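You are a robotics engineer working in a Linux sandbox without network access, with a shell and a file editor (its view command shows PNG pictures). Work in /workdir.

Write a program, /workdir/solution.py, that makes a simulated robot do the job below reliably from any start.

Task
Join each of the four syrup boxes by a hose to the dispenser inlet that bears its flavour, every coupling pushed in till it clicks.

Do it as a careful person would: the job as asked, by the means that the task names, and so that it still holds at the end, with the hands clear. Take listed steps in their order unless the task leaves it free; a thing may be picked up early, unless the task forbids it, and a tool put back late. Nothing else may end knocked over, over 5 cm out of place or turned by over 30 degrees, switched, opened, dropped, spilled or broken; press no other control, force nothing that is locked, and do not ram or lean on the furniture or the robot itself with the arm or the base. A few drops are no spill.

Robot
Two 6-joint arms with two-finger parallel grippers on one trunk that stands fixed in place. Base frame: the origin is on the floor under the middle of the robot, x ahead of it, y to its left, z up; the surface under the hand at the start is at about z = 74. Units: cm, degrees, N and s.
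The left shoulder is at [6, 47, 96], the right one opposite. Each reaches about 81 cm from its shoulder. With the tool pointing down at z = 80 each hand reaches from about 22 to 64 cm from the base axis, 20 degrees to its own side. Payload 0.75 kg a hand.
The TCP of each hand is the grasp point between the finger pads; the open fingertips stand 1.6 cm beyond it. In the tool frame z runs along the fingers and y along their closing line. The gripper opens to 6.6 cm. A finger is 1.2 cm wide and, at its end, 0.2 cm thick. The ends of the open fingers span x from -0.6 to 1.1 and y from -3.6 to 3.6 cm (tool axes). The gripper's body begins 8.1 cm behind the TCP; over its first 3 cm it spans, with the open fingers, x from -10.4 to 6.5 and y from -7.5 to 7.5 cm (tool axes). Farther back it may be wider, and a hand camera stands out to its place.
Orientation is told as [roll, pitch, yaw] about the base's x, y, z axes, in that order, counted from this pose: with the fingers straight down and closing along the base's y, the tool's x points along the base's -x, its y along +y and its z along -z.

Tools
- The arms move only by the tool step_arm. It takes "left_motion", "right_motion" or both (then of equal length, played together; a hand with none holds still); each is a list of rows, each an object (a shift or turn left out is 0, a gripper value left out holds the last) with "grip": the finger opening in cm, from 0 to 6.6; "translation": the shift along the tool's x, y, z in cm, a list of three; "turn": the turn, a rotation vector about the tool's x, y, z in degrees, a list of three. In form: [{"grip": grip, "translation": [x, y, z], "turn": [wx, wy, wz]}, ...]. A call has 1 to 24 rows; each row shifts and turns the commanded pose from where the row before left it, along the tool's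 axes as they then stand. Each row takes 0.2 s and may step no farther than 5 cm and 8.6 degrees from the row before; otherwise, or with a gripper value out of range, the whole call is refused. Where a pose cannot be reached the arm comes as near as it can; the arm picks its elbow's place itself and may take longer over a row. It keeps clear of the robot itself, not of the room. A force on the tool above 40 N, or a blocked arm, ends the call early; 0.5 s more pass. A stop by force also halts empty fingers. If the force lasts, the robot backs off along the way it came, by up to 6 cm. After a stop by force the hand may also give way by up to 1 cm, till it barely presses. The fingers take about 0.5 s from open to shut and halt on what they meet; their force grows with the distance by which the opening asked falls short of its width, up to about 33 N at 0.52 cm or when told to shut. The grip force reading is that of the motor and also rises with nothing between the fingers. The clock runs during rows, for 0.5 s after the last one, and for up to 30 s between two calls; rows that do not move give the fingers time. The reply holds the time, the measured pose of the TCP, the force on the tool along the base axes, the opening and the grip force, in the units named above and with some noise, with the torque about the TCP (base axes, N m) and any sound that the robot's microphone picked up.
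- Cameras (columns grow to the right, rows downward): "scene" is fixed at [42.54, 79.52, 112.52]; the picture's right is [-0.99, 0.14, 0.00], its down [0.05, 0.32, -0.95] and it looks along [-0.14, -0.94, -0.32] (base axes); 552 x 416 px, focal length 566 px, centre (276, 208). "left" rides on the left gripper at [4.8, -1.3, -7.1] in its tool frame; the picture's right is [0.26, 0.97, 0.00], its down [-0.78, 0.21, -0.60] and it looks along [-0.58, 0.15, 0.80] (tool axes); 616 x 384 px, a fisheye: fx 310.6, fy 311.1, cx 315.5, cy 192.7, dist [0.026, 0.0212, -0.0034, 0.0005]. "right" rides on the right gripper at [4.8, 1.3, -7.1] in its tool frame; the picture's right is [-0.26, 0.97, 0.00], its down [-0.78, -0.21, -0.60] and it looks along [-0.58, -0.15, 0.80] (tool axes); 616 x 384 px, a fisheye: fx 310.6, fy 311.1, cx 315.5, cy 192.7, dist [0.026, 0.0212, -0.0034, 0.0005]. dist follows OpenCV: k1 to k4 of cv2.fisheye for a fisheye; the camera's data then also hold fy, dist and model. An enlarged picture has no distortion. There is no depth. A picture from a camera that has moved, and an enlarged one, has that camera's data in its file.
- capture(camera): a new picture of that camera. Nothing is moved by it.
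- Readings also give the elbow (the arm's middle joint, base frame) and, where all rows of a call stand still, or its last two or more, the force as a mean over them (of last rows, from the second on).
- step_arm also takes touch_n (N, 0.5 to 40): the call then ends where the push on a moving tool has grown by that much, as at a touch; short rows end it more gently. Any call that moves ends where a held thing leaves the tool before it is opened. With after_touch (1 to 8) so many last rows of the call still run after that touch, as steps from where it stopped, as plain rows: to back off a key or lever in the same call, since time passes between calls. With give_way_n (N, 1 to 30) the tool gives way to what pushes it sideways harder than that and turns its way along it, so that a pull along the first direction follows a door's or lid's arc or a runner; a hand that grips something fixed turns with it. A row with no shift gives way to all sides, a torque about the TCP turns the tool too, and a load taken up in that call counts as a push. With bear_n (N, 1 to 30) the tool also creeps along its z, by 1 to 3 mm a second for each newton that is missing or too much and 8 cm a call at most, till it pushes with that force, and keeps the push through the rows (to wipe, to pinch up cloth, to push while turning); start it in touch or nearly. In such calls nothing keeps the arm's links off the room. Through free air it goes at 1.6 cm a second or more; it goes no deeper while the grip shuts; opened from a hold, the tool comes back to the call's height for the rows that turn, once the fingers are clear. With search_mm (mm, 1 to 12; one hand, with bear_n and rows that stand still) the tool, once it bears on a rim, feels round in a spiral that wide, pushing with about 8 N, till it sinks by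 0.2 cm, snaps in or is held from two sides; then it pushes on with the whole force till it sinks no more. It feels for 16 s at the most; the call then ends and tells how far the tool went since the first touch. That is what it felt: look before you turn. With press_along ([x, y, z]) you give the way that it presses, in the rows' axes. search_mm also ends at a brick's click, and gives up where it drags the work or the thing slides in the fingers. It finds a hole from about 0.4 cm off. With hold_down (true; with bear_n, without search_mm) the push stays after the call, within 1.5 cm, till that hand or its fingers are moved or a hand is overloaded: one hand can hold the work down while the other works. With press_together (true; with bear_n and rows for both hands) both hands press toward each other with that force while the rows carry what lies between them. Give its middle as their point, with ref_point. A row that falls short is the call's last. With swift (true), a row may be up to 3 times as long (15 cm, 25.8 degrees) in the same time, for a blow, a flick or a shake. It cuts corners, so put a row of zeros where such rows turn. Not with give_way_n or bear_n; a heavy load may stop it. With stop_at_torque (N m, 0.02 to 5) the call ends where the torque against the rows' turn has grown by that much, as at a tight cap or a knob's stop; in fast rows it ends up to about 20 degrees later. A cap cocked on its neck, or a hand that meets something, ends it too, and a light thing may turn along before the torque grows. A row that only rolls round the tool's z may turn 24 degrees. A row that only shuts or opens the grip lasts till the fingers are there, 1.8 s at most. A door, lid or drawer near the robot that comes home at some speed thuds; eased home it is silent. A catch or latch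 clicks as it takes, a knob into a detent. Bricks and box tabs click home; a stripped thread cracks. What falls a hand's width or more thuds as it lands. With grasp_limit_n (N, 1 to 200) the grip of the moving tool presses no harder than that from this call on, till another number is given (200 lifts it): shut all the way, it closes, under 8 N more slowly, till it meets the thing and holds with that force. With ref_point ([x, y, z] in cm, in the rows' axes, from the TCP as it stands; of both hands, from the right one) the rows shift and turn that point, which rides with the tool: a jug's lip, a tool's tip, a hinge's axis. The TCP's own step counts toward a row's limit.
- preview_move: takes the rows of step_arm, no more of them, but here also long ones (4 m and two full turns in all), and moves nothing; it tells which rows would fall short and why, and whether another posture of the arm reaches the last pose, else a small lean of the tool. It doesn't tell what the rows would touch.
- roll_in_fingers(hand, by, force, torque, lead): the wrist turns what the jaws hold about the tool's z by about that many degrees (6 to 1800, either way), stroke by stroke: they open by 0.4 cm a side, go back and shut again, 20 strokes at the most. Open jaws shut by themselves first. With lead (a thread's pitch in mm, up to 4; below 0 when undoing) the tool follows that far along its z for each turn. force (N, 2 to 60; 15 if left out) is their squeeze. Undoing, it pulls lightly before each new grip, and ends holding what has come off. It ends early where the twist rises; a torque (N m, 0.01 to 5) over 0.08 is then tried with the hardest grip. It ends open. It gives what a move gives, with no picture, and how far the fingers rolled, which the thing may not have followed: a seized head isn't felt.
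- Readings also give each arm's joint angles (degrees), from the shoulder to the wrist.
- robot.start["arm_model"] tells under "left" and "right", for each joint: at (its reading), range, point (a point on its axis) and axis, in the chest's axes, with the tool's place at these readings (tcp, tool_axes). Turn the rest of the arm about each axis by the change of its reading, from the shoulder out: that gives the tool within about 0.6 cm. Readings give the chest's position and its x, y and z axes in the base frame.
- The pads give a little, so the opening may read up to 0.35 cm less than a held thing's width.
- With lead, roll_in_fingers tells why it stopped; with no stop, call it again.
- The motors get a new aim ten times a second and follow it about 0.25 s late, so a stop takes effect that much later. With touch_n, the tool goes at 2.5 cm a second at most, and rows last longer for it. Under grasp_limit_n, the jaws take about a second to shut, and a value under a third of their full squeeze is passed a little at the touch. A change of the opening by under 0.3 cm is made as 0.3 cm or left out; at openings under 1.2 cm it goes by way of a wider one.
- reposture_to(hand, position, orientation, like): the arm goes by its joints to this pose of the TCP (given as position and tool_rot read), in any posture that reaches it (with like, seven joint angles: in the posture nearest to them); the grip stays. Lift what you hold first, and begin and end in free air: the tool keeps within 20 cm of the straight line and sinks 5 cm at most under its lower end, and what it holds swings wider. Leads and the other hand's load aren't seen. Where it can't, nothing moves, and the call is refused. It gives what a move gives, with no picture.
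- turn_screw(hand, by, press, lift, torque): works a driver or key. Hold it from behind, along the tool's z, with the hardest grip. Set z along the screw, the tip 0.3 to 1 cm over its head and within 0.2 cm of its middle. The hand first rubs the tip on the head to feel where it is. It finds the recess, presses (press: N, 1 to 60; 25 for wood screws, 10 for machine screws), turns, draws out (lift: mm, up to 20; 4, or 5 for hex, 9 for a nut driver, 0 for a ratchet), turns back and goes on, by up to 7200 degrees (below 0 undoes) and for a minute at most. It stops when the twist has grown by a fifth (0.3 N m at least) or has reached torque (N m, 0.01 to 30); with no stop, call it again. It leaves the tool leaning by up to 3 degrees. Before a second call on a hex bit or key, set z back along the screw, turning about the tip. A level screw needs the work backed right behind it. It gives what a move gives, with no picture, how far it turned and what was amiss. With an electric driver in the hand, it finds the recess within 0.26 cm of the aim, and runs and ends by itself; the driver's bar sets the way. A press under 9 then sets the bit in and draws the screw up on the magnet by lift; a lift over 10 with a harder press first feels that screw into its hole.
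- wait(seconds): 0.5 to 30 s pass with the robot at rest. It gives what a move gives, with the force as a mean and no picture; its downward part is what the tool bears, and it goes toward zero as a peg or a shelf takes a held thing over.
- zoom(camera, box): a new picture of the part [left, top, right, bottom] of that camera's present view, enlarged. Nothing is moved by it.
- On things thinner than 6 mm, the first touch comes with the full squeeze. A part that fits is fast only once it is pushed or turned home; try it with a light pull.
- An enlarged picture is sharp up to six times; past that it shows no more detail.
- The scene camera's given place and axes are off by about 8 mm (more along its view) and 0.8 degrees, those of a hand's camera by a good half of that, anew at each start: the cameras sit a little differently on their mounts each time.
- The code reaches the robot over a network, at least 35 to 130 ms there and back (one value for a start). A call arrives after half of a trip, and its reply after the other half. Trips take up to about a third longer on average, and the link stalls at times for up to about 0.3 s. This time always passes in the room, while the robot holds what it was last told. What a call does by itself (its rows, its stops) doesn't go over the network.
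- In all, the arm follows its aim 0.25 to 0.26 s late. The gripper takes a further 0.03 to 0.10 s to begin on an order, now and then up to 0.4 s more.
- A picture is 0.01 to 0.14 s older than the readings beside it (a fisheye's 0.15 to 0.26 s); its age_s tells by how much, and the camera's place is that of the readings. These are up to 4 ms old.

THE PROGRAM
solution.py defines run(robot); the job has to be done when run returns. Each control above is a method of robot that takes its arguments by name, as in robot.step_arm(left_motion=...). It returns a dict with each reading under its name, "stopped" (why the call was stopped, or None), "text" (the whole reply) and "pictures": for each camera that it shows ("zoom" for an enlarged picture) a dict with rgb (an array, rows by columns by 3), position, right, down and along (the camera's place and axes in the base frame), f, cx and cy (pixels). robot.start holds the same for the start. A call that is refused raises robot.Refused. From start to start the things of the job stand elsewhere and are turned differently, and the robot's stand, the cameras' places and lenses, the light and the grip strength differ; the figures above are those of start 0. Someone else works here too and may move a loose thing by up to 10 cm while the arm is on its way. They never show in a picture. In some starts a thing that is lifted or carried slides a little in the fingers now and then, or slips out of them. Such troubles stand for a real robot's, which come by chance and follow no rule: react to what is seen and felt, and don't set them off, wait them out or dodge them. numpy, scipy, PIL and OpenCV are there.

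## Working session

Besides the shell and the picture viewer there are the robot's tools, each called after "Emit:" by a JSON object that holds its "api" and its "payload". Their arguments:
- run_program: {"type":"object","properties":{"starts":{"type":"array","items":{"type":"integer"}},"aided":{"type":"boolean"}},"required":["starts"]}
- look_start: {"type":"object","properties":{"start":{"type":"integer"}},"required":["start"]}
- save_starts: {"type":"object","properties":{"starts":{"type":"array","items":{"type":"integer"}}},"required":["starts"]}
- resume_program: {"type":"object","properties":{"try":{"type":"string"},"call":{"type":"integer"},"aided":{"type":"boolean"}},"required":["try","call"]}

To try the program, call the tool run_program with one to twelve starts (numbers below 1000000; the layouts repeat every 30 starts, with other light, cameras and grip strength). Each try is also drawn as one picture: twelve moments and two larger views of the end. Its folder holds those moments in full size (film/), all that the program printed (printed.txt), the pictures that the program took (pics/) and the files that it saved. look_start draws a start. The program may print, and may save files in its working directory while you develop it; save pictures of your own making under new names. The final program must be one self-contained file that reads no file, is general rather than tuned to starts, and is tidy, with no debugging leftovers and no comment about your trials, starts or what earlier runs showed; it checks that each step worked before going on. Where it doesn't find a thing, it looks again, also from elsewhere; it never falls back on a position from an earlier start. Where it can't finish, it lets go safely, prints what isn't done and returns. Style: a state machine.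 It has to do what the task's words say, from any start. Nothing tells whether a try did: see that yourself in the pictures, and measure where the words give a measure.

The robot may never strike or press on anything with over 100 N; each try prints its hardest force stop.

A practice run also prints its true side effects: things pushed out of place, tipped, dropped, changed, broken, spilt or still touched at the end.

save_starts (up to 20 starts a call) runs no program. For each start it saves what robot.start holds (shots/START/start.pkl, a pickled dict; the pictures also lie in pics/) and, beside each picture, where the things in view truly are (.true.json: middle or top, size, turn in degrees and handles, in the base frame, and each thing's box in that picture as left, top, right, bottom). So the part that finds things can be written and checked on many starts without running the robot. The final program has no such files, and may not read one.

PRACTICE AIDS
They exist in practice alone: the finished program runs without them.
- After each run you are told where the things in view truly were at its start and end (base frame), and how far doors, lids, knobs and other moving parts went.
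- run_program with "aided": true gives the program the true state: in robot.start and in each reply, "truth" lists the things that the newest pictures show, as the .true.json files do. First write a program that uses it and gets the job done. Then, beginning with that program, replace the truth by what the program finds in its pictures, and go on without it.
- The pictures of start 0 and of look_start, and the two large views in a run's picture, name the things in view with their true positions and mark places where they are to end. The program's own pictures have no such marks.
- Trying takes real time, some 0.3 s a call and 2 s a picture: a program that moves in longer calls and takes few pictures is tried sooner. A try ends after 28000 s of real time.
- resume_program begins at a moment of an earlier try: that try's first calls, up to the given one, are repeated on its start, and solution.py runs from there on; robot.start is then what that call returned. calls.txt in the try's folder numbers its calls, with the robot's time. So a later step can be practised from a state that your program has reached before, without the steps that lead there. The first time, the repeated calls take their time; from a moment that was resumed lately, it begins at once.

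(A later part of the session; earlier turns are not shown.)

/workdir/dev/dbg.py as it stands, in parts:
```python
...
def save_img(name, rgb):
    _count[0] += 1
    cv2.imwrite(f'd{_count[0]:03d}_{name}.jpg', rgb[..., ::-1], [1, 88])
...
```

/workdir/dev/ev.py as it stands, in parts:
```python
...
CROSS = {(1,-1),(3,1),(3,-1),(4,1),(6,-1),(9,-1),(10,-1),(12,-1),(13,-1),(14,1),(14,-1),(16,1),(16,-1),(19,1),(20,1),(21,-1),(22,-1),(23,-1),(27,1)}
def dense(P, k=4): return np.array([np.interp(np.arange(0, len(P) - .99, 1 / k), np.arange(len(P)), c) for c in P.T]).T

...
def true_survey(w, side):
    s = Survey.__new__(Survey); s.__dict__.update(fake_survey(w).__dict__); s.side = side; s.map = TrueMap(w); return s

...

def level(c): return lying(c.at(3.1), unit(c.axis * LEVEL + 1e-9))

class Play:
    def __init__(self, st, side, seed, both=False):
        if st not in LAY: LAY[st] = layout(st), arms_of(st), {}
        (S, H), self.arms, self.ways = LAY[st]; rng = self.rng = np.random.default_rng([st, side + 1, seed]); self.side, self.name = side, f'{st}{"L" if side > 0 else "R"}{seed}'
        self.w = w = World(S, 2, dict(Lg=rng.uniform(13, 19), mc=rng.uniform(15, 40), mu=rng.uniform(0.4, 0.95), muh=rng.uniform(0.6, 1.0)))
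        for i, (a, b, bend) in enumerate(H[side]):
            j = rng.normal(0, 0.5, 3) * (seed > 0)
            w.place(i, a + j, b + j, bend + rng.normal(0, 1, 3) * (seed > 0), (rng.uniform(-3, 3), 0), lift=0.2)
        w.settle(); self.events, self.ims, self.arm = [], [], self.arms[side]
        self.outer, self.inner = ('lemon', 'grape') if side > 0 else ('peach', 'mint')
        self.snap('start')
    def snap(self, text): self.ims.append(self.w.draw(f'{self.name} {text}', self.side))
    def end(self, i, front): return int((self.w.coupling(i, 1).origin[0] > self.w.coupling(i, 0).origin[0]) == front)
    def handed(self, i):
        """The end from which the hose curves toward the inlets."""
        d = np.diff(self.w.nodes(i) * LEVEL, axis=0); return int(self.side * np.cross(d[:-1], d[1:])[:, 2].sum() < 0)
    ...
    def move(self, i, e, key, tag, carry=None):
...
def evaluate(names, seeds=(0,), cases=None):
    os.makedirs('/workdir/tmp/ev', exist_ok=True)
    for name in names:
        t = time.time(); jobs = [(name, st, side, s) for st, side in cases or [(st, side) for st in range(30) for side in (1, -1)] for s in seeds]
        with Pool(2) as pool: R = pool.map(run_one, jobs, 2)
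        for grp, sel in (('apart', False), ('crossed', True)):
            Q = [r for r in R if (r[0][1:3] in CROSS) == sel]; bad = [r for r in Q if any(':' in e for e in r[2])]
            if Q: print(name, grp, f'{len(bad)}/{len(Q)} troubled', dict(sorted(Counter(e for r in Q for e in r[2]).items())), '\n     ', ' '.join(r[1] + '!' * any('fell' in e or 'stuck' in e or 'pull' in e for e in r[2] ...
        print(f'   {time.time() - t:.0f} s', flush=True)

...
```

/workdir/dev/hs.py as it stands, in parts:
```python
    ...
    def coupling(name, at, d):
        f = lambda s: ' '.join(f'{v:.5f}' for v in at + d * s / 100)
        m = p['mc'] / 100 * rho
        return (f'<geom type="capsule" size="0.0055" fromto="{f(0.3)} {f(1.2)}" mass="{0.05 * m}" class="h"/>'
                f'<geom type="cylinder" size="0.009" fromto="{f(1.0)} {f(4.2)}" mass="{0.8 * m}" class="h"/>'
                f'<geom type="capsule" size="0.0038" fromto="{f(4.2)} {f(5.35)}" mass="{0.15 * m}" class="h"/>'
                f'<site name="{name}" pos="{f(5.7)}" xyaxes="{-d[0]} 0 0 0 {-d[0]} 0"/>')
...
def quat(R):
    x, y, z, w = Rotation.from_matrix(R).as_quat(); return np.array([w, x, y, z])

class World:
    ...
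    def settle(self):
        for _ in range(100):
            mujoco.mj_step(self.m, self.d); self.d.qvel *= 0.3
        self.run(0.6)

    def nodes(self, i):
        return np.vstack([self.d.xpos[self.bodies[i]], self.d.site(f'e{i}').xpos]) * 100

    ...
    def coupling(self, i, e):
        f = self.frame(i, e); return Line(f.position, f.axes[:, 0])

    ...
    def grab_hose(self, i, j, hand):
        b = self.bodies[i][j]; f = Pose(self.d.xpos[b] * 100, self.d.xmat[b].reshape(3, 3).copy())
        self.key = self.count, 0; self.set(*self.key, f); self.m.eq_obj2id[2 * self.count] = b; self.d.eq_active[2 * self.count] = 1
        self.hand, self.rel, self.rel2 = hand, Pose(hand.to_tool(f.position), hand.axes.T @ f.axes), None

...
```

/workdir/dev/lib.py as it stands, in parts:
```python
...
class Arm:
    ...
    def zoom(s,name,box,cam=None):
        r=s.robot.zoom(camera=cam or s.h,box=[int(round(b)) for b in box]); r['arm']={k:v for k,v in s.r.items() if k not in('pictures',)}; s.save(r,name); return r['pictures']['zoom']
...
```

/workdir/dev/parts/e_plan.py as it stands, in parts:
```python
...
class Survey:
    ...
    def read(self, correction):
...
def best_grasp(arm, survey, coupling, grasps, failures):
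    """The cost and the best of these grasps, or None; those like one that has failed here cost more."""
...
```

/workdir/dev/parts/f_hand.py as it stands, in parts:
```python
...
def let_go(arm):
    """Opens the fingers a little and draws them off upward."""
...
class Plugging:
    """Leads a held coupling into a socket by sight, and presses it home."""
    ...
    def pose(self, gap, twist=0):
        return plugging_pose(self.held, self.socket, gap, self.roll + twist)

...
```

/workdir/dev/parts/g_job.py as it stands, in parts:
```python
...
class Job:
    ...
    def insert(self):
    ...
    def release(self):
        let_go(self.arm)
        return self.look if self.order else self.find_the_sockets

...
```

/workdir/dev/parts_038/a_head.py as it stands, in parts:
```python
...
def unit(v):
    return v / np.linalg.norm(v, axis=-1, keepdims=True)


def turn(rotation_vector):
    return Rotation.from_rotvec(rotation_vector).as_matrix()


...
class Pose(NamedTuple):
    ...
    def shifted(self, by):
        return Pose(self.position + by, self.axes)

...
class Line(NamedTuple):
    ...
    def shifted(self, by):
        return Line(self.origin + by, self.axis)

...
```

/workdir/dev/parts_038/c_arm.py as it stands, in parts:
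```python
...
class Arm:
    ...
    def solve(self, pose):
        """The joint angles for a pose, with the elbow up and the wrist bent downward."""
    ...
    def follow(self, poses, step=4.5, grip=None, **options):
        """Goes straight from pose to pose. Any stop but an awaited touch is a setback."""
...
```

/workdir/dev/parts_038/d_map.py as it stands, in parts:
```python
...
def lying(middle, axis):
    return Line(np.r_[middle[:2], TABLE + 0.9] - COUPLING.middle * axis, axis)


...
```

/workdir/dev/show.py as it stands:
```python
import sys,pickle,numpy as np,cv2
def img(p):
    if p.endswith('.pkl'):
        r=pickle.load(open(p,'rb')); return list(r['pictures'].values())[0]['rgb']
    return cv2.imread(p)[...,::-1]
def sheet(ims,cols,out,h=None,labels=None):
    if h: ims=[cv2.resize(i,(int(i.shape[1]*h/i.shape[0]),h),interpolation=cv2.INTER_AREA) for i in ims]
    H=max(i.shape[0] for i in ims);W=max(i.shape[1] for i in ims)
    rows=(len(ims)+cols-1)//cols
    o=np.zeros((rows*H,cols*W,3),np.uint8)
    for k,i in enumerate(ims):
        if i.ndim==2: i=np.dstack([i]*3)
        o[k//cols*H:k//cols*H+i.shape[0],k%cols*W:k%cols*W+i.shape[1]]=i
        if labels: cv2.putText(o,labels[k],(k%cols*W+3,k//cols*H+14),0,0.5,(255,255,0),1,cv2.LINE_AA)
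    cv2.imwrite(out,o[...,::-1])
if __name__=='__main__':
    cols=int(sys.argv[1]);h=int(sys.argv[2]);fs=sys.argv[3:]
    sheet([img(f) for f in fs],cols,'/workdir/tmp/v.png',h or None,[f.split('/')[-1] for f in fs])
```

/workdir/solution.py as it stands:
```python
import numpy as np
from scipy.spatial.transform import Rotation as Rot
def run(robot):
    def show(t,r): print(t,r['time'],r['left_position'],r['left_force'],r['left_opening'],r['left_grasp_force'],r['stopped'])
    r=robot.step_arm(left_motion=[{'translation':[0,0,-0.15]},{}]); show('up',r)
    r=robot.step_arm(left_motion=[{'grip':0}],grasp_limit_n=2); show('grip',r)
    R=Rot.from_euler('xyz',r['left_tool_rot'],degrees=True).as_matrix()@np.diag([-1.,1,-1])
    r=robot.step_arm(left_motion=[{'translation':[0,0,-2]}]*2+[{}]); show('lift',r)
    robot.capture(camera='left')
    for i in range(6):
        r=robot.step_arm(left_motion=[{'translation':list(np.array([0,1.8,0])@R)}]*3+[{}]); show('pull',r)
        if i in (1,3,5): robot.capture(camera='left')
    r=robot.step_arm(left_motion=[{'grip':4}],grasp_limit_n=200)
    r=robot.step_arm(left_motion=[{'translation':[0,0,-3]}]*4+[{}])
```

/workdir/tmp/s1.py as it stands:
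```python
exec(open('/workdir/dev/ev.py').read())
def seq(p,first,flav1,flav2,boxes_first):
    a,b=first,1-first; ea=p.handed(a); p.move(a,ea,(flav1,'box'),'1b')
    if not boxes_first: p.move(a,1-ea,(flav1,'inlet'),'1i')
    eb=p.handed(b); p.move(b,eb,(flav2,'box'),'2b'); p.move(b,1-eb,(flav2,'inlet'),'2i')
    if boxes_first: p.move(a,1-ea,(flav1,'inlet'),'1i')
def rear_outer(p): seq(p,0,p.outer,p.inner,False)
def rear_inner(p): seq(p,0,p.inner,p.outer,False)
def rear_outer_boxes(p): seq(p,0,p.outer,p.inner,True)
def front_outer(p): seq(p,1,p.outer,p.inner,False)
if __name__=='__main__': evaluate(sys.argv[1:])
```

```bash
cd /workdir; cp tmp/sol_039.py solution.py; python3 dev/sum.py 037 | cut -c1-520; python3 dev/sum.py 038 | cut -c1-520
```

```text
== 037_start10
 | lb m6 L OK | li m8 L OK | gb m4 L OK | gi m13 L shift !!go_to_coupling coupling does not lie open wh #63 | gi m16 L TUG#64 | gi m16 L shift p4.1 !!pick stopped in row 7 (left hand): held thin #73 | gi m13 L shift p2.2 | gi m36 R p2.9 OK | pb m2 R !!pick stopped in row 7 (right hand): held thi #106 | pb m2 R OK | pi m9 R OK | mb m5 R p3.9 OK | mi m2 R p3.9 WRONG#165 !!go_to_coupling coupling does not lie open wh #169 | mi m1 R TUG#170 | mi m1 R TUG#175 !!pick fingers do not hold what they should #179 !!mi m6 choo
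== 037_start12
 | pb m2 R OK | pi m17 R OK(13,16) | mb m2 R !!go_to_coupling coupling does not lie open wh #51 | mb m3 R TUG#52 | mb m4 R WRONG#57 !!go_to_coupling coupling does not lie open wh #61 | mb m2 R TUG#62 | mb m11 R OK | mi m20 R shift | mi m32 R shift | mi m29 R shift | mi m25 R shift | mi m26 R shift | mi m22 R shift p4.1 | mi m27 R shift | mi m27 R shift | mi m25 R shift | mi m27 R shift | mi m27 R shift p4.1 | mi m25 R shift | mi m28 R shift | mi m27 R shift | mi m28 R shift | mi m25 R shift | mi m24 R shift p4.1 | 
== 037_start14
 | pb m1 R OK | pi m27 R OK | mb m5 R OK | mi m5 R shift !!go_to_coupling coupling does not lie open wh #70 | mi m6 R TUG#71 | mi m5 R shift p4.1 !!pick coupling does not lie open where it was #81 | mi m5 R TUG#82 | mi m25 R shift | mi m35 L OK | lb m2 L OK | li m11 L !!go_to_coupling coupling does not lie open wh #132 | li m12 L TUG#133 | li m30 L OK | gb m5 L OK | gi m25 L OK || PAIRS ['grb gri', 'leb lei', 'mib mii', 'peb pei'] #209
== 037_start16
 | pb m3 R OK | pi m4 R OK | mb m11 R TUG#42 !!draw_free stopped in row 21 (right hand): ar #46 || EMPTY {('peach', 'box')} #47 | pb m6 R WRONG#48 !!go_to_coupling coupling does not lie open wh #52 !!m1 choose it not clear which coupling ends hose #53 | pb m4 R TUG#54 ? | pb m10 R !!go_to_coupling coupling does not lie open wh #63 | pb m14 R TUG#64 !!pick fingers do not hold what they should #68 | pb m13 R TUG#69 !!pick fingers do not hold what they should #73 | pb m10 R TUG#74 | pb m14 R p3.9 !!go_to_coupling coup
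== 037_start20
 | pb m5 R OK | pi m25 R OK | mb m6 R OK | mi m11 L p2.9 OK | lb m0 L OK !!m2 choose it not clear which coupling ends hose #101 | li m4 L OK | gb m3 L OK | gi m2 L !!carry stopped in row 7 (left hand): force on #143 | gi m22 L !!pick finger has come down on something #148 | gi m24 L TUG#149 | gi m4 L p3.9 OK || PAIRS ['grb gri', 'leb lei', 'mib mii', 'peb pei'] #177
== 037_start21
 | lb m2 L OK | li m15 L OK | gb m7 L OK | gi m18 L shift p2.2 !!pick coupling does not lie open where it was #69 | gi m18 L TUG#70 | gi m24 L shift | gi m34 L shift | gi m34 L shift | gi m29 L shift | gi m29 L shift | gi m32 L shift | gi m33 L shift | gi m29 L shift | gi m30 L shift | gi m30 L shift | gi m31 L shift | gi m31 L shift | gi m30 L shift | gi m31 L shift | gi m29 L shift | gi m29 L shift !!release pose out of reach #154 | gi m29 L shift | gi m31 L shift | gi m29 L shift | gi m28 L shift | gi m29 L shif
== 037_start22
 | pb m2 R OK | pi m22 R OK | mb m6 R OK | mi m12 R shift !!go_to_coupling coupling does not lie open wh #71 | mi m12 R TUG#72 | mi m21 R shift !!pick stopped in row 7 (right hand): held thi #81 | mi m23 R shift p2.2 | mi m44 L OK | lb m0 L OK | li m26 L p3.9 OK | gb m2 L OK | gi m20 L shift | gi m25 R OK || PAIRS ['grb gri', 'leb lei', 'mib mii', 'peb pei'] #199
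== 037_start23
 | pb m4 R OK !!m2 choose it not clear which coupling ends hose #21 | pi m2 R shift ? | pi m17 R TUG#27 | pi m17 R TUG#32 | pi m17 R TUG#37 | pi m16 R TUG#42 | pi m17 R TUG#47 | pi m16 R TUG#52 | pi m16 R TUG#57 | pi m16 R TUG#62 | pi m16 R TUG#67 | pi m16 R TUG#72 | pi m15 R TUG#77 !!go_to_coupling hoses no longer lie as they d #79 | pi m15 R TUG#80 | pi m12 R TUG#85 !!go_to_coupling hoses no longer lie as they d #87 | pi m11 R TUG#88 !!go_to_coupling hose does not lie where it wa #91 | pi m14 R TUG#92 !!go_to_cou
== 037_start27
 | pb m4 R OK | pi m28 R OK | mb m4 R OK | mi m24 R shift | mi m41 R shift | mi m36 R shift | mi m38 R shift | mi m35 L OK | lb m0 L OK !!m2 choose it not clear which coupling ends hose #123 | li m5 L OK | gb m4 L OK | gi m18 L TUG#167 !!pick fingers do not hold what they should #171 | gi m25 L TUG#172 | gi m22 L OK || PAIRS ['grb gri', 'leb lei', 'mib mii', 'peb pei'] #203
== 037_start3
 | lb m4 L OK | li m7 L shift | li m38 R OK | gb m3 R shift p3.3b WRONG#63 LOW !!go_to_coupling coupling does not lie open wh #67 !!gb m2 choose no coupling can grasped #68 | gb m13 L TUG#69 !!pick fingers do not hold what they should #73 | gb m3 R shift p2.2b WRONG#74 LOW !!go_to_coupling coupling does not lie open wh #78 | gb m6 L TUG#79 !!pick fingers do not hold what they should #83 | gb m0 R shift WRONG#84 LOW !!go_to_coupling coupling does not lie open wh #88 !!gb m3 choose no coupling can grasped #89 | gb m1
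== 037_start4
 | pb m2 R OK | pi m14 R OK | mb m7 R OK | mi m8 R shift p2.2 !!put_down stopped in row 3 (right hand): forc #70 | mi m14 R shift | mi m42 L OK | lb m2 L OK | li m14 L OK | gb m1 L WRONG#139 !!go_to_coupling coupling does not lie open wh #143 | gb m6 L TUG#144 !!pick pose out of reach #148 | gb m0 L TUG#149 | gb m2 L !!pick finger has come down on something #158 || EMPTY {('lemon', 'box')} #159 !!m2 choose it not clear which coupling ends hose #160 | lb m0 L shift ? p4.1 !!go_to_coupling coupling does not lie open 
== 037_start9
 | pb m2 R OK | pi m16 R OK | mb m11 R OK | mi m15 R shift | mi m29 L OK | lb m4 L OK | li m20 L OK | gb m4 L OK | gi m23 L !!pick finger has come down on something #157 | gi m24 L p3.9 !!pick finger has come down on something #162 | gi m24 L p2.9 OK || PAIRS ['grb gri', 'leb lei', 'mib mii', 'peb pei'] #188
== 038_start12
 | pb m5 R OK | lb m9 L OK || PAIRS ['leb lo', 'lo lo', 'lo peb'] #63
== 038_start16
 | pb m8 R OK | lb m9 L OK || PAIRS ['leb lo', 'lo lo', 'lo peb'] #66
== 038_start20
 | pb m10 R OK | lb m5 L OK || PAIRS ['leb lo', 'lo lo', 'lo peb'] #57
== 038_start23
 | pb m8 R OK(16,14) | lb m10 L OK || PAIRS ['leb lo', 'lo lo', 'lo peb'] #80
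== 038_start3
 | pb m10 R OK | lb m5 L OK || PAIRS ['lo lo', 'lo peb'] #60
== 038_start4
 | pb m10 R OK | lb m11 L OK || PAIRS ['leb lo', 'lo lo', 'lo peb'] #66
```

```bash
cd /workdir; cat tmp/s9.py; cat tmp/vw.py; cat tmp/t60.py; python3 tmp/t60.py | cut -c1-200
```

```text
exec(open('/workdir/tmp/s4.py').read().rsplit("if __name__",1)[0])
def drag(p,i):
    w=p.w; s=true_survey(w,p.side); s.keys=set(w.plugged); P=w.nodes(i); path=dense(P,3); arm=p.user=p.arm
    if s.amid_the_plugged(path).max()<0: return False
    t=min(drags_on(Hose(path,level(w.coupling(i,1)),0),arm,s,[]),key=lambda t:t.cost,default=None)
    if t is None: p.events.append('d:nograsp'); p.snap('nograsp'); return False
    j=int(np.linalg.norm(((P[1:]+P[:-1])/2-t.stretch.at(3.1))[:,:2],axis=1).argmin())
    if t.grasp.clutter(s.map,t.stretch)>0.6: p.events.append('d:crowded')
    h=t.grasp.pose(t.stretch); w.grab_hose(i,j,h); w.pull=0; poses=[h.shifted(TUG_HEIGHT*UP)]
    for q in t.way: poses+=arm.route(poses[-1],q)
    w.follow(poses,2); w.release()
    if w.pull>4: p.events.append('d:pull')
    w.pull=0; p.snap(f'drawn {j}'); return True
def full(p):
    e=p.handed(0); p.move(0,e,(p.inner,'box'),'1b'); p.move(0,1-e,(p.inner,'inlet'),'1i')
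    if drag(p,1) and drag(p,1): p.events.append('twice')
    e=p.handed(1); p.move(1,e,(p.outer,'box'),'2b'); p.move(1,1-e,(p.outer,'inlet'),'2i')
if __name__=='__main__': evaluate(['full'],seeds=(1,2))
exec(open('/workdir/dev/ev.py').read())
view(sys.argv[1], sys.argv[2].split(','), int(sys.argv[3]) if len(sys.argv)>3 else 7)
exec(open('/workdir/dev/ev.py').read())
for st in range(30):
    S,H=layout(st); arms=arms_of(st); d=middle_of_inlets(S)
    s=types.SimpleNamespace(sockets=S,plugged={},obstacles=Obstacles(S,{}))
    out=[]
    for key in [('lemon','box'),('grape','box'),('lemon','inlet'),('grape','inlet'),('mint','inlet'),('peach','inlet'),('mint','box'),('peach','box')]:
        t=''
        for side in (1,-1):
            r=[plugging_roll(arms[side],s,key,S[key],nominal_hold(tt),1) for tt in (25,35)]
            r=[x[0] for x in r if x]
            t+=(f'{"L" if side>0 else "R"}{min(r):.0f}' if r else '--').ljust(3)
        out.append(t)
    print(f'{st:2d} {d[0]:.0f} {d[1]:4.0f} |',' '.join(out))
 0 56   -5 | L0 --  L0 --  -- R1  -- R0  L1 --  -- R0  -- R0  -- R0 
 1 51  -10 | L0 --  L0 --  -- R0  -- R0  L1 R0  -- R0  -- R0  -- R1 
 2 51   -5 | L0 --  L0 --  L1 R0  -- R0  L0 R1  -- R0  -- R0  -- R0 
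 3 56   -5 | L0 --  L0 --  -- R1  -- R0  L1 --  -- R0  -- R0  -- R0 
 4 51   10 | L1 --  L0 --  L0 --  L0 --  L0 --  L0 R1  -- R0  -- R0 
 5 51    0 | L0 --  L0 --  L0 R1  L1 R0  L0 --  -- R0  -- R0  -- R0 
 6 51   -5 | L0 --  L0 --  L1 R0  -- R0  L0 R1  -- R0  -- R0  -- R0 
 7 51    0 | L0 --  L0 --  L0 R1  L1 R0  L0 --  -- R0  -- R0  -- R0 
 8 51   -5 | L0 --  L0 --  L1 R0  -- R0  L0 R1  -- R0  -- R0  -- R0 
 9 51    0 | L0 --  L0 --  L0 R1  L1 R0  L0 --  -- R0  -- R0  -- R0 
10 46  -10 | L0 --  L0 R4  L2 R0  -- R0  L1 R0  -- R0  -- R0  -- R1 
11 56    5 | L0 --  L0 --  L0 --  L1 --  L0 --  -- R1  -- R0  -- R0 
12 56    0 | L0 --  L0 --  L1 --  -- R1  L0 --  -- R0  -- R0  -- R0 
13 46  -10 | L0 --  L0 --  L2 R0  -- R0  L1 R0  -- R0  -- R0  -- R1 
14 51    0 | L0 --  L0 --  L0 R1  L1 R0  L0 --  -- R0  -- R0  -- R0 
15 56   -5 | L0 --  L0 --  -- R1  -- R0  L1 --  -- R0  -- R0  -- R0 
16 56    5 | L0 --  L0 --  L0 --  L1 --  L0 --  -- R1  -- R0  -- R0 
17 51    5 | L0 --  L0 --  L0 --  L0 R1  L0 --  L1 R0  -- R0  -- R0 
18 51    0 | L0 --  L0 --  L0 R1  L1 R0  L0 --  -- R0  -- R0  -- R0 
19 46    0 | L0 --  L0 --  L0 R1  L1 R0  L0 R2  L2 R0  -- R0  -- R0 
20 51    5 | L0 --  L0 --  L0 --  L0 R1  L0 --  L1 R0  -- R0  -- R0 
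21 51   -5 | L0 --  L0 --  L1 R0  -- R0  L0 R1  -- R0  -- R0  -- R0 
22 56    0 | L0 --  L0 --  L1 --  -- R1  L0 --  -- R0  -- R0  -- R0 
23 56    5 | L0 --  L0 --  L0 --  L1 --  L0 --  -- R1  -- R0  -- R0 
24 51   -5 | L0 --  L0 --  L1 R0  -- R0  L0 R1  -- R0  -- R0  -- R0 
25 56   10 | L0 --  L0 --  L0 --  L0 --  L0 --  L1 --  -- R0  -- R0 
26 51   10 | L1 --  L0 --  L0 --  L0 --  L0 --  L0 R1  -- R0  -- R0 
27 51   10 | L1 --  L0 --  L0 --  L0 --  L0 --  L0 R1  -- R0  -- R0 
28 51    0 | L0 --  L0 --  L0 R1  L1 R0  L0 --  -- R0  -- R0  -- R0 
29 51   -5 | L0 --  L0 --  L1 R0  -- R0  L0 R1  -- R0  -- R0  -- R0 
```

```bash
cd /workdir; cat tmp/s4.py | head -60; cat tmp/s10.py | head -60
```

```text
exec(open('/workdir/tmp/s1.py').read().rsplit("if __name__",1)[0])
import copy
def save(p):
    w=p.w; d=w.d
    return dict(q=d.qpos.copy(),v=d.qvel.copy(),mp=d.mocap_pos.copy(),mq=d.mocap_quat.copy(),eq=d.eq_active.copy(),plugged=dict(w.plugged),events=list(p.events))
def restore(p,s):
    w=p.w; d=w.d; d.qpos[:]=s['q']; d.qvel[:]=s['v']; d.mocap_pos[:]=s['mp']; d.mocap_quat[:]=s['mq']; d.eq_active[:]=s['eq']; w.plugged=dict(s['plugged']); mujoco.mj_forward(w.m,d); w.pull=0; p.events=[]; p.ims=[]
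def stage1(job):
    first,st,side,seed=job; p=Play(st,side,seed); fl=getattr(p,first)
    try:
        e=p.handed(0); p.move(0,e,(fl,'box'),'1b'); p.move(0,1-e,(fl,'inlet'),'1i')
    except Setback: return job,None
    return job,save(p)
def cache(first):
    f=f'/workdir/tmp/stage1_{first}.pkl'
    if not os.path.exists(f):
        with Pool(2) as pool: pickle.dump(dict(pool.map(stage1,[(first,st,side,0) for st in range(30) for side in (1,-1)],2)),open(f,'wb'))
    return pickle.load(open(f,'rb'))
def aloft(p,x,y,z,h=0):
    w=p.w; pos=np.array([w.xf+x,w.yd+p.side*y,z]); t0=np.clip(25+1.35*(z-89),25,90)
    for back in range(0,30,2):
        q=pos+back*unit((p.user.shoulder-pos)*LEVEL)
        for t,hh in sorted(itertools.product((0,10,-10,20),range(-60,61,10)),key=lambda o:abs(o[1]-h)+abs(o[0])):
            pose=Pose(q,hand_axes(heading(np.radians(hh*p.side)),t0+t))
            if abs(hh-h)<=30 and p.user.reaches(pose,0.7): return pose
    raise Setback('unreach')
def fly(p,W,film=False):
    for k,wp in enumerate(W):
        goal=aloft(p,*wp)
        p.w.follow(p.user.route(p.w.hand,goal) if k==0 else [goal],3); p.w.run(0.5 if k else 1.0)
        if film: p.snap(str(wp))
def judge(p,i,e,key):
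    w=p.w; st=state(w,i,e); c=w.coupling(i,e); m=c.at(3.1); pl=p.plan(i,e,key) if st!='fell' else None
    P=np.vstack([dense(w.nodes(1-i)), dense(w.nodes(i))[20:-20] if 0 else (dense(w.nodes(i))[24:] if e==0 else dense(w.nodes(i))[:-24])])
    gap=cdist(P[:,:2],c.at(np.array([[1.],[3],[5]]))[:,:2]).min()
    return dict(state=st,x=m[0]-w.xf,y=(m[1]-w.yd)*p.side,h=np.degrees(np.arctan2(-c.axis[1]*p.side,-c.axis[0])),gap=gap,plan=None if pl is None else 'direct' if pl[3] else 'shift',pull=w.pull)
C={}
def trial(job):
    first,st,side,W,wrong,film=job
    if first not in C: C[first]=cache(first)
    s=C[first][first,st,side,0]; p=Play(st,side,0); e=p.handed(1)^wrong; restore(p,s); fl=p.outer if first=='inner' else p.inner
    p.user=p.arm; p.w.grab(1,e,Grasp()); p.snap('grab'); do_lift(p.w)
    fly(p,W,film); p.carry((fl,'box')); r=judge(p,1,1-e,(fl,'inlet')); p.snap(f"{r['state']} {r['plan']}"); r['name']=p.name
    return r,p.ims
def tryout(first,W,cases,wrong=0,film=False):
    with Pool(2) as pool: R=pool.map(trial,[(first,st,side,W,wrong,film) for st,side in cases],1)
    A=np.array([[r[k] for k in ('x','y','h','gap')] for r,_ in R])
    print(first,W,'wrong'*wrong,'\n   mean',A.mean(0).round(1),'sd',A.std(0).round(1),'gap<2.5:',(A[:,3]<2.5).sum(),dict(Counter(r['state'] for r,_ in R)),dict(Counter(r['plan'] for r,_ in R)),'pull',[f"{r['name']}:{r['pull']:.0f}" for r,_ in R if r['pull']>4],flush=True)
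    if film: sheet([i for _,I in R for i in I],len(R[0][1]),'/workdir/tmp/v.png',130)
    else: sheet([I[-1] for _,I in R],8,'/workdir/tmp/v.png',130)
    return R
APART=[(st,s) for st in range(30) for s in (1,-1) if (st,s) not in CROSS and (st,s)!=(2,1)]
if __name__=='__main__':
    for f in ('inner','outer'):
        c=cache(f); print(f,[k[1:3] for k,v in c.items() if v is None],Counter(e for v in c.values() if v for e in v['events']))
    tryout('inner',[(-14,34,141),(-16,38,120),(-12,42,100)],APART[::7],film=True)
exec(open('/workdir/tmp/s9.py').read().rsplit("if __name__",1)[0])
def unhook(p,i,out=20,low=5,top=105,reach=12,bend=48,ahead=5,film=False):
    w=p.w; s=true_survey(w,p.side); P=w.nodes(i); path=dense(P,3)*LEVEL; arm=p.user=p.arm; inward=-p.side*Y
    apex=np.linalg.norm(path-(path[0]+path[-1])/2,axis=1).argmax(); u=unit(path.mean(0)-path[apex]); R=turn_between(u,inward)
    goal=np.array([max(s.edge+9,Arm.TRUNK_FRONT+14),w.yd+p.side*bend,0]); opts=[]
    for k,backward in itertools.product(range(3,len(path)-3,2),(False,True)):
        stretch=lying(path[k],unit(path[k-2]-path[k+2]))
        if path[k,0]<s.edge+1 or abs(k-apex)>16: continue
        cost,g=best_grasp(arm,s,stretch,[g for g in TUGGING_GRASPS if g.backward==backward],[]) or (0,None)
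        for fw in range(0,12 if g else 0,3):
            start=g.pose(stretch); end=start.turned(R,path[apex]).shifted(goal+fw*X-path[apex])
            far=end.shifted(out*-inward+(path[apex]-goal)[1]*Y+0.5*(path[apex]-goal)[0]*X+low*UP)
            way=[far,far.raised_to(top),end.shifted(reach*inward+ahead*X).raised_to(top),end.shifted(reach*0.6*inward+ahead*0.5*X+9*UP),end.shifted(3*UP),end.shifted(UP)]
            if all(arm.reaches(q,1) for q in way) and np.abs(arm.solve(way[0])-arm.solve(start)).max()<2.4 and min(s.obstacles.hand_clearance(q,1) for q in arm.route(start,way[0]))>0.4:
                opts.append((cost+0.4*abs(k-apex)+0.5*fw,k,g,stretch,way)); break
    if not opts: p.events.append('u:nograsp'); p.snap('nograsp'); return
    c,k,g,stretch,way=min(opts,key=lambda o:o[0]); j=min(k//3,N-1); h=g.pose(stretch); w.grab_hose(i,j,h); w.pull=0
    if g.clutter(s.map,stretch)>0.6: p.events.append('u:crowded')
    w.follow([h.shifted(TUG_HEIGHT*UP)],2)
    for n,q in enumerate(way):
        w.follow(arm.route(w.hand,q),2.5)
        if film and n in (0,2): p.snap(f'{k-apex}')
    w.release(); w.pull=0; p.snap('unhooked')
def touching(w): return cdist(dense(w.nodes(0))[:,:2],dense(w.nodes(1))[:,:2]).min()<1.2
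def job(a):
    st,side,seed,kw=a; p=Play(st,side,seed); o=p.w.nodes(1).copy(); unhook(p,0,film=True,**kw); return p.name,np.linalg.norm(p.w.nodes(1)-o,axis=1).max().round(),p.events,p.ims
if __name__=='__main__':
    with Pool(2) as pool: R=pool.map(job,[(st,s,seed,{}) for st,s in sorted(CROSS) for seed in (1,2)],1)
    print([r[:3] for r in R]); sheet([i for r in R for i in (r[3]+[0*r[3][0]]*3)[:4]],12,'/workdir/tmp/v.png',100)
```

```bash
cd /workdir; export OMP_NUM_THREADS=1 OPENBLAS_NUM_THREADS=1; sed -i 's/mu=rng.uniform(0.4, 0.95)/mu=rng.uniform(0.3, 0.8)/' dev/ev.py; cat > tmp/s11.py <<'E'
exec(open('/workdir/tmp/s9.py').read().rsplit("if __name__",1)[0])
def predrag(p,i,out=16,fw=2,lift=2.5):
    """grip the front leg just before the bend and draw the hose straight out"""
    w=p.w; P=w.nodes(i); e=p.end(i,True); j=5 if e==0 else 12; arm=p.user=p.arm; s=true_survey(w,p.side)
    st=lying((P[j]+P[j+1])/2,unit((P[j]-P[j+1])*LEVEL)); f=best_grasp(arm,s,st,TUGGING_GRASPS,[])
    if f is None: p.events.append('p:nograsp'); return
    h=f[1].pose(st); w.grab_hose(i,j,h); far=(p.side*(P[:,1]-w.yd)).max(); sh=p.side*(56-far)*Y+fw*X
    w.follow([h.shifted(lift*UP),h.shifted(sh+lift*UP),h.shifted(sh+0.5*UP)],2); w.release(); w.pull=0; p.snap('pre')
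def lost(p):
    for i in (0,1):
        if p.w.nodes(i)[:,2].max()<73: p.events.append('LOST:'); p.snap('lost'); raise Setback
def mv(p,*a):
    lost(p); p.move(*a)
def N0(p):
    e=p.handed(0); mv(p,0,e,(p.inner,'box'),'1b'); mv(p,0,1-e,(p.inner,'inlet'),'1i'); lost(p); judge2(p)
def judge2(p):
    if min(p.w.nodes(1)[:,2].min(),p.w.coupling(1,0).origin[2],p.w.coupling(1,1).origin[2])<72: p.events.append('hang:')
def N1(p): predrag(p,1); N0(p)
def O0(p):
    e=p.handed(0); mv(p,0,e,(p.outer,'box'),'1b'); mv(p,0,1-e,(p.outer,'inlet'),'1i'); lost(p); judge2(p)
    e=p.handed(1); mv(p,1,e,(p.inner,'box'),'2b'); mv(p,1,1-e,(p.inner,'inlet'),'2i')
def O1(p):
    e,f=p.handed(0),p.handed(1); mv(p,0,e,(p.outer,'box'),'1b'); mv(p,1,f,(p.inner,'box'),'2b'); mv(p,1,1-f,(p.inner,'inlet'),'2i'); mv(p,0,1-e,(p.outer,'inlet'),'1i')
def O2(p): predrag(p,1); O0(p)
if __name__=='__main__': evaluate(sys.argv[1:],seeds=(1,2,3),cases=sorted(CROSS))
E
timeout 570 python3 tmp/s11.py N0 N1 O0
```

```text
N0 crossed 5/57 troubled {'1b:crowded': 1, '1i:fell': 3, '1i:pull': 1, 'shift1': 23, 'shift2': 4} 
      3L2! 3L3! 6R3 10R2! 21R3!
   142 s
N1 crossed 23/57 troubled {'1b:crowded': 3, '1i:fell': 3, '1i:pull': 1, 'LOST:': 2, 'hang:': 1, 'p:nograsp': 15, 'shift1': 23, 'shift2': 4} 
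      3R1 3R2 3R3 3L1! 3L3! 6R3 9R1 9R3 10R2! 13R1 13R2 13R3 19L1 19L2 19L3 21R1 21R3! 22R1 22R2 22R3 27L1 27L2 27L3
   147 s
O0 crossed 42/57 troubled {'1b:crowded': 1, '1i:crowded': 6, '1i:pull': 1, '2b:covered': 4, '2b:crowded': 3, '2b:nograsp': 1, '2b:pull': 11, '2bs:crowded': 3, '2i:covered': 12, '2i:crowded': 8, '2i:stuck': 7, '2i:tilted': 1, '2is:crowded': 7, '2is:fell': 3, '2is:nograsp': 2, '2is:tilted': 3, 'hang:': 1, 'shift1': 48, 'shift2': 14, 'shift3': 9, 'shift4': 7} 
      1R1! 1R2 1R3 3R1! 3R2! 3R3! 3L1 3L3 4L1! 4L2 4L3! 6R1 6R2! 6R3! 9R1 9R2! 9R3! 10R1 10R2! 10R3 12R1! 12R2! 13R1 13R2! 13R3 14R1! 14R3! 16R1! 16R2! 16R3! 16L3! 20L1 20L3 21R1 21R2 21R3 22R1 22R3 23R1 23R2 23R3 27L1
   255 s
```

```bash
cd /workdir; export OMP_NUM_THREADS=1 OPENBLAS_NUM_THREADS=1; python3 - <<'E'
import re
s=open('dev/ev.py').read()
s=s.replace("""        w.settle(); self.events""","""        self.kind = seed % 4; C = crossings(w)
        if len(C) == 2:
            (p1, p2), want = [c[0] for c in C], [(1, 1), (1, -1), (-1, 1), (-1, -1)][self.kind]
            for i, sg in ((0, 1), (1, -1)):
                adr = w.m.jnt_qposadr[w.m.body(f'h{i}_0').jntadr[0]]; q = w.d.qpos[adr:adr + 7]; mid = (p1 + p2) / 2; L = np.linalg.norm((p2 - p1)[:2])
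                R = turn(np.cross(unit((p2 - p1) * LEVEL), UP) * sg * (want[1] - want[0]) * 0.45 / max(L, 4))
                q[:3] = (mid + R @ (q[:3] * 100 - mid) + UP * (sg * (want[0] + want[1]) * 0.25 + 0.5 + 22 * abs(R[2, :2]).max())) / 100
                q[3:] = quat(R @ Rotation.from_quat(q[[4, 5, 6, 3]]).as_matrix())
            mujoco.mj_forward(w.m, w.d); self.slow = True
            for _ in range(1500): mujoco.mj_step(w.m, w.d); w.d.qvel *= 0.7
        w.settle(); self.name += ''.join('BA'[int(c[1] > 0)] for c in crossings(w)); self.events""")
s=s.replace("def level(c)","""def crossings(w):
    A, B = dense(w.nodes(0), 2), dense(w.nodes(1), 2); out = []
    for a, b in zip(A, A[1:]):
        for c, d in zip(B, B[1:]):
            if abs(a - c)[:2].max() > 4: continue
            t, u = np.linalg.solve(np.c_[(b - a)[:2], (c - d)[:2]] + 1e-9 * np.eye(2), (c - a)[:2])
            if 0 <= t < 1 and 0 <= u < 1: out.append((a + t * (b - a), (a + t * (b - a) - c - u * (d - c))[2]))
    return sorted(out, key=lambda o: abs(o[0][1] - w.yd))

def level(c)""")
s=s.replace("""' '.join(r[1] + '!' * any('fell' in e or 'stuck' in e or 'pull' in e for e in r[2]) for r in bad)[:420]""","""' '.join(r[1] + '!' * any('fell' in e or 'stuck' in e or 'hang' in e for e in r[2]) + '!!' * ('LOST:' in r[2]) for r in bad)[:520]""")
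open('dev/ev.py','w').write(s)
E
cat > tmp/t71.py <<'E'
exec(open('/workdir/dev/ev.py').read())
def f(a): return Play(*a).name
with Pool(2) as p: print(p.map(f,[(st,s,k) for st,s in sorted(CROSS) for k in (4,1,2,3)]))
E
python3 tmp/t71.py; sed -i 's/seeds=(1,2,3),cases/seeds=(4,1,2,3),cases/' tmp/s11.py; timeout 500 python3 tmp/s11.py N0
```

```text
['1R4AA', '1R1AB', '1R2BA', '1R3', '3R4AA', '3R1AB', '3R2BA', '3R3BB', '3L4AABB', '3L1AABB', '3L2ABAB', '3L3BBAA', '4L4AA', '4L1AB', '4L2BA', '4L3BB', '6R4B', '6R1B', '6R2B', '6R3B', '9R4ABA', '9R1ABB', '9R2BAB', '9R3BAB', '10R4AA', '10R1AB', '10R2', '10R3BB', '12R4AA', '12R1AB', '12R2', '12R3BB', '13R4', '13R1', '13R2', '13R3BB', '14R4AA', '14R1AB', '14R2BA', '14R3BB', '14L4AA', '14L1BABA', '14L2BA', '14L3BB', '16R4AA', '16R1AB', '16R2BA', '16R3BB', '16L4AA', '16L1AB', '16L2BA', '16L3BB', '19L4', '19L1', '19L2', '19L3', '20L4AABA', '20L1AABB', '20L2ABAB', '20L3BBAA', '21R4AA', '21R1AB', '21R2BA', '21R3', '22R4A', '22R1B', '22R2B', '22R3B', '23R4AABB', '23R1BBAA', '23R2ABAB', '23R3BBAA', '27L4AA', '27L1AB', '27L2', '27L3BB']
N0 crossed 9/76 troubled {'1b:crowded': 3, '1i:fell': 5, '1i:pull': 1, 'shift1': 31, 'shift2': 4} 
      3L4AABB! 3L2ABAB! 3L3BBAA! 6R4B 6R3B 10R2 20L4AABA 21R4AA! 21R3!
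   212 s
```

```bash
cd /workdir; cat dev/build.sh; cat > dev/x2.py <<'E'

_follow = Arm.follow; _film = [0]
def _f(self, poses, *a, **k):
    if not _film[0] or len(poses) == 0: return _follow(self, poses, *a, **k)
    n = 9
    for i in range(0, len(poses), n):
        _follow(self, poses[i:i + n], *a, **k)
        if _film[0] == 1: save_img('film', self.robot.zoom(camera='scene', box=[60, 100, 380, 330])['pictures']['zoom']['rgb'])
Arm.follow = _f
_lift = lift
def lift(*a): _film[0] = 1; _lift(*a)
_re = Plugging.rehearse
def _r(self): _film[0] = 0; _re(self)
Plugging.rehearse = _r
def _rel(self):
    let_go(self.arm); save_img('film', self.robot.zoom(camera='scene', box=[60, 100, 380, 330])['pictures']['zoom']['rgb'])
Job.release = _rel
E
dev/build.sh dev/dbg.py dev/x2.py
```

```text
#!/bin/bash
# build.sh [extra files...] -> solution.py
cd /workdir; cat dev/parts/*.py "$@" > solution.py
```

Emit:
{"api": "run_program", "payload": {"starts": [16]}}

```text
start 16: the program ran to its end; ended at 107 s after 94 calls; force stops 0; side effects: none; picture: runs/042_start16/film.png
truly, at the start (base frame, cm): syrup hose middle [40.8, 33.4, 74.7]; hose coupling middle [34.3, 18.5, 74.9], turned 167.0 degrees; hose coupling middle [40.0, 17.4, 74.9], turned 167.0 degrees; syrup hose middle [47.1, 34.1, 74.6]; hose coupling middle [47.0, 17.9, 74.9], turned 8.0 degrees; hose coupling middle [53.1, 19.3, 74.9], turned 12.0 degrees; syrup hose middle [39.4, -25.8, 74.6]; hose coupling middle [33.2, -10.8, 74.9], turned 11.0 degrees; hose coupling middle [39.5, -9.8, 74.9], turned 13.0 degrees; syrup hose middle [46.1, -23.8, 74.7]; hose coupling middle [45.4, -8.1, 74.9], turned 171.0 degrees; hose coupling middle [50.8, -8.2, 74.9], turned 172.0 degrees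; drip mat middle [42.8, 4.1, 74.2], turned -97.0 degrees; mint syrup box middle [65.4, -15.2, 79.7], turned -88.0 degrees; syrup dispenser middle [67.9, 5.0, 89.0], turned -90.0 degrees
truly, at the end (base frame, cm): syrup hose middle [40.8, 33.4, 74.7]; hose coupling middle [34.3, 18.5, 74.9], turned 167.0 degrees; hose coupling middle [40.0, 17.4, 74.9], turned 167.0 degrees; syrup hose middle [47.1, 34.1, 74.6]; hose coupling middle [47.0, 17.9, 74.9], turned 8.0 degrees; hose coupling middle [53.1, 19.3, 74.9], turned 12.0 degrees; syrup hose middle [33.3, -19.8, 75.3]; hose coupling middle [31.6, -2.3, 74.9], turned -17.0 degrees; hose coupling middle [52.4, -15.6, 78.2], turned -87.0 degrees; syrup hose middle [38.4, -20.9, 75.0]; hose coupling middle [47.6, -8.2, 74.9], turned 148.0 degrees; hose coupling middle [50.0, -10.6, 75.1], turned 158.0 degrees; mint syrup box middle [65.4, -15.2, 79.7], turned -88.0 degrees; drip mat middle [42.8, 4.1, 74.2], turned -97.0 degrees; peach syrup box middle [67.9, -28.5, 79.7], turned -90.0 degrees; syrup dispenser middle [67.9, 5.0, 89.0], turned -90.0 degrees
```

```bash
cd /workdir; python3 - <<'E'
import sys,glob; sys.path.insert(0,'dev')
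from show import sheet,img
fs=sorted(glob.glob('runs/042_start16/d*_film.jpg')); print(len(fs))
sheet([img(f) for f in fs],4,'tmp/v.png',330,[f[-12:-9] for f in fs])
E
```

```text
7
```

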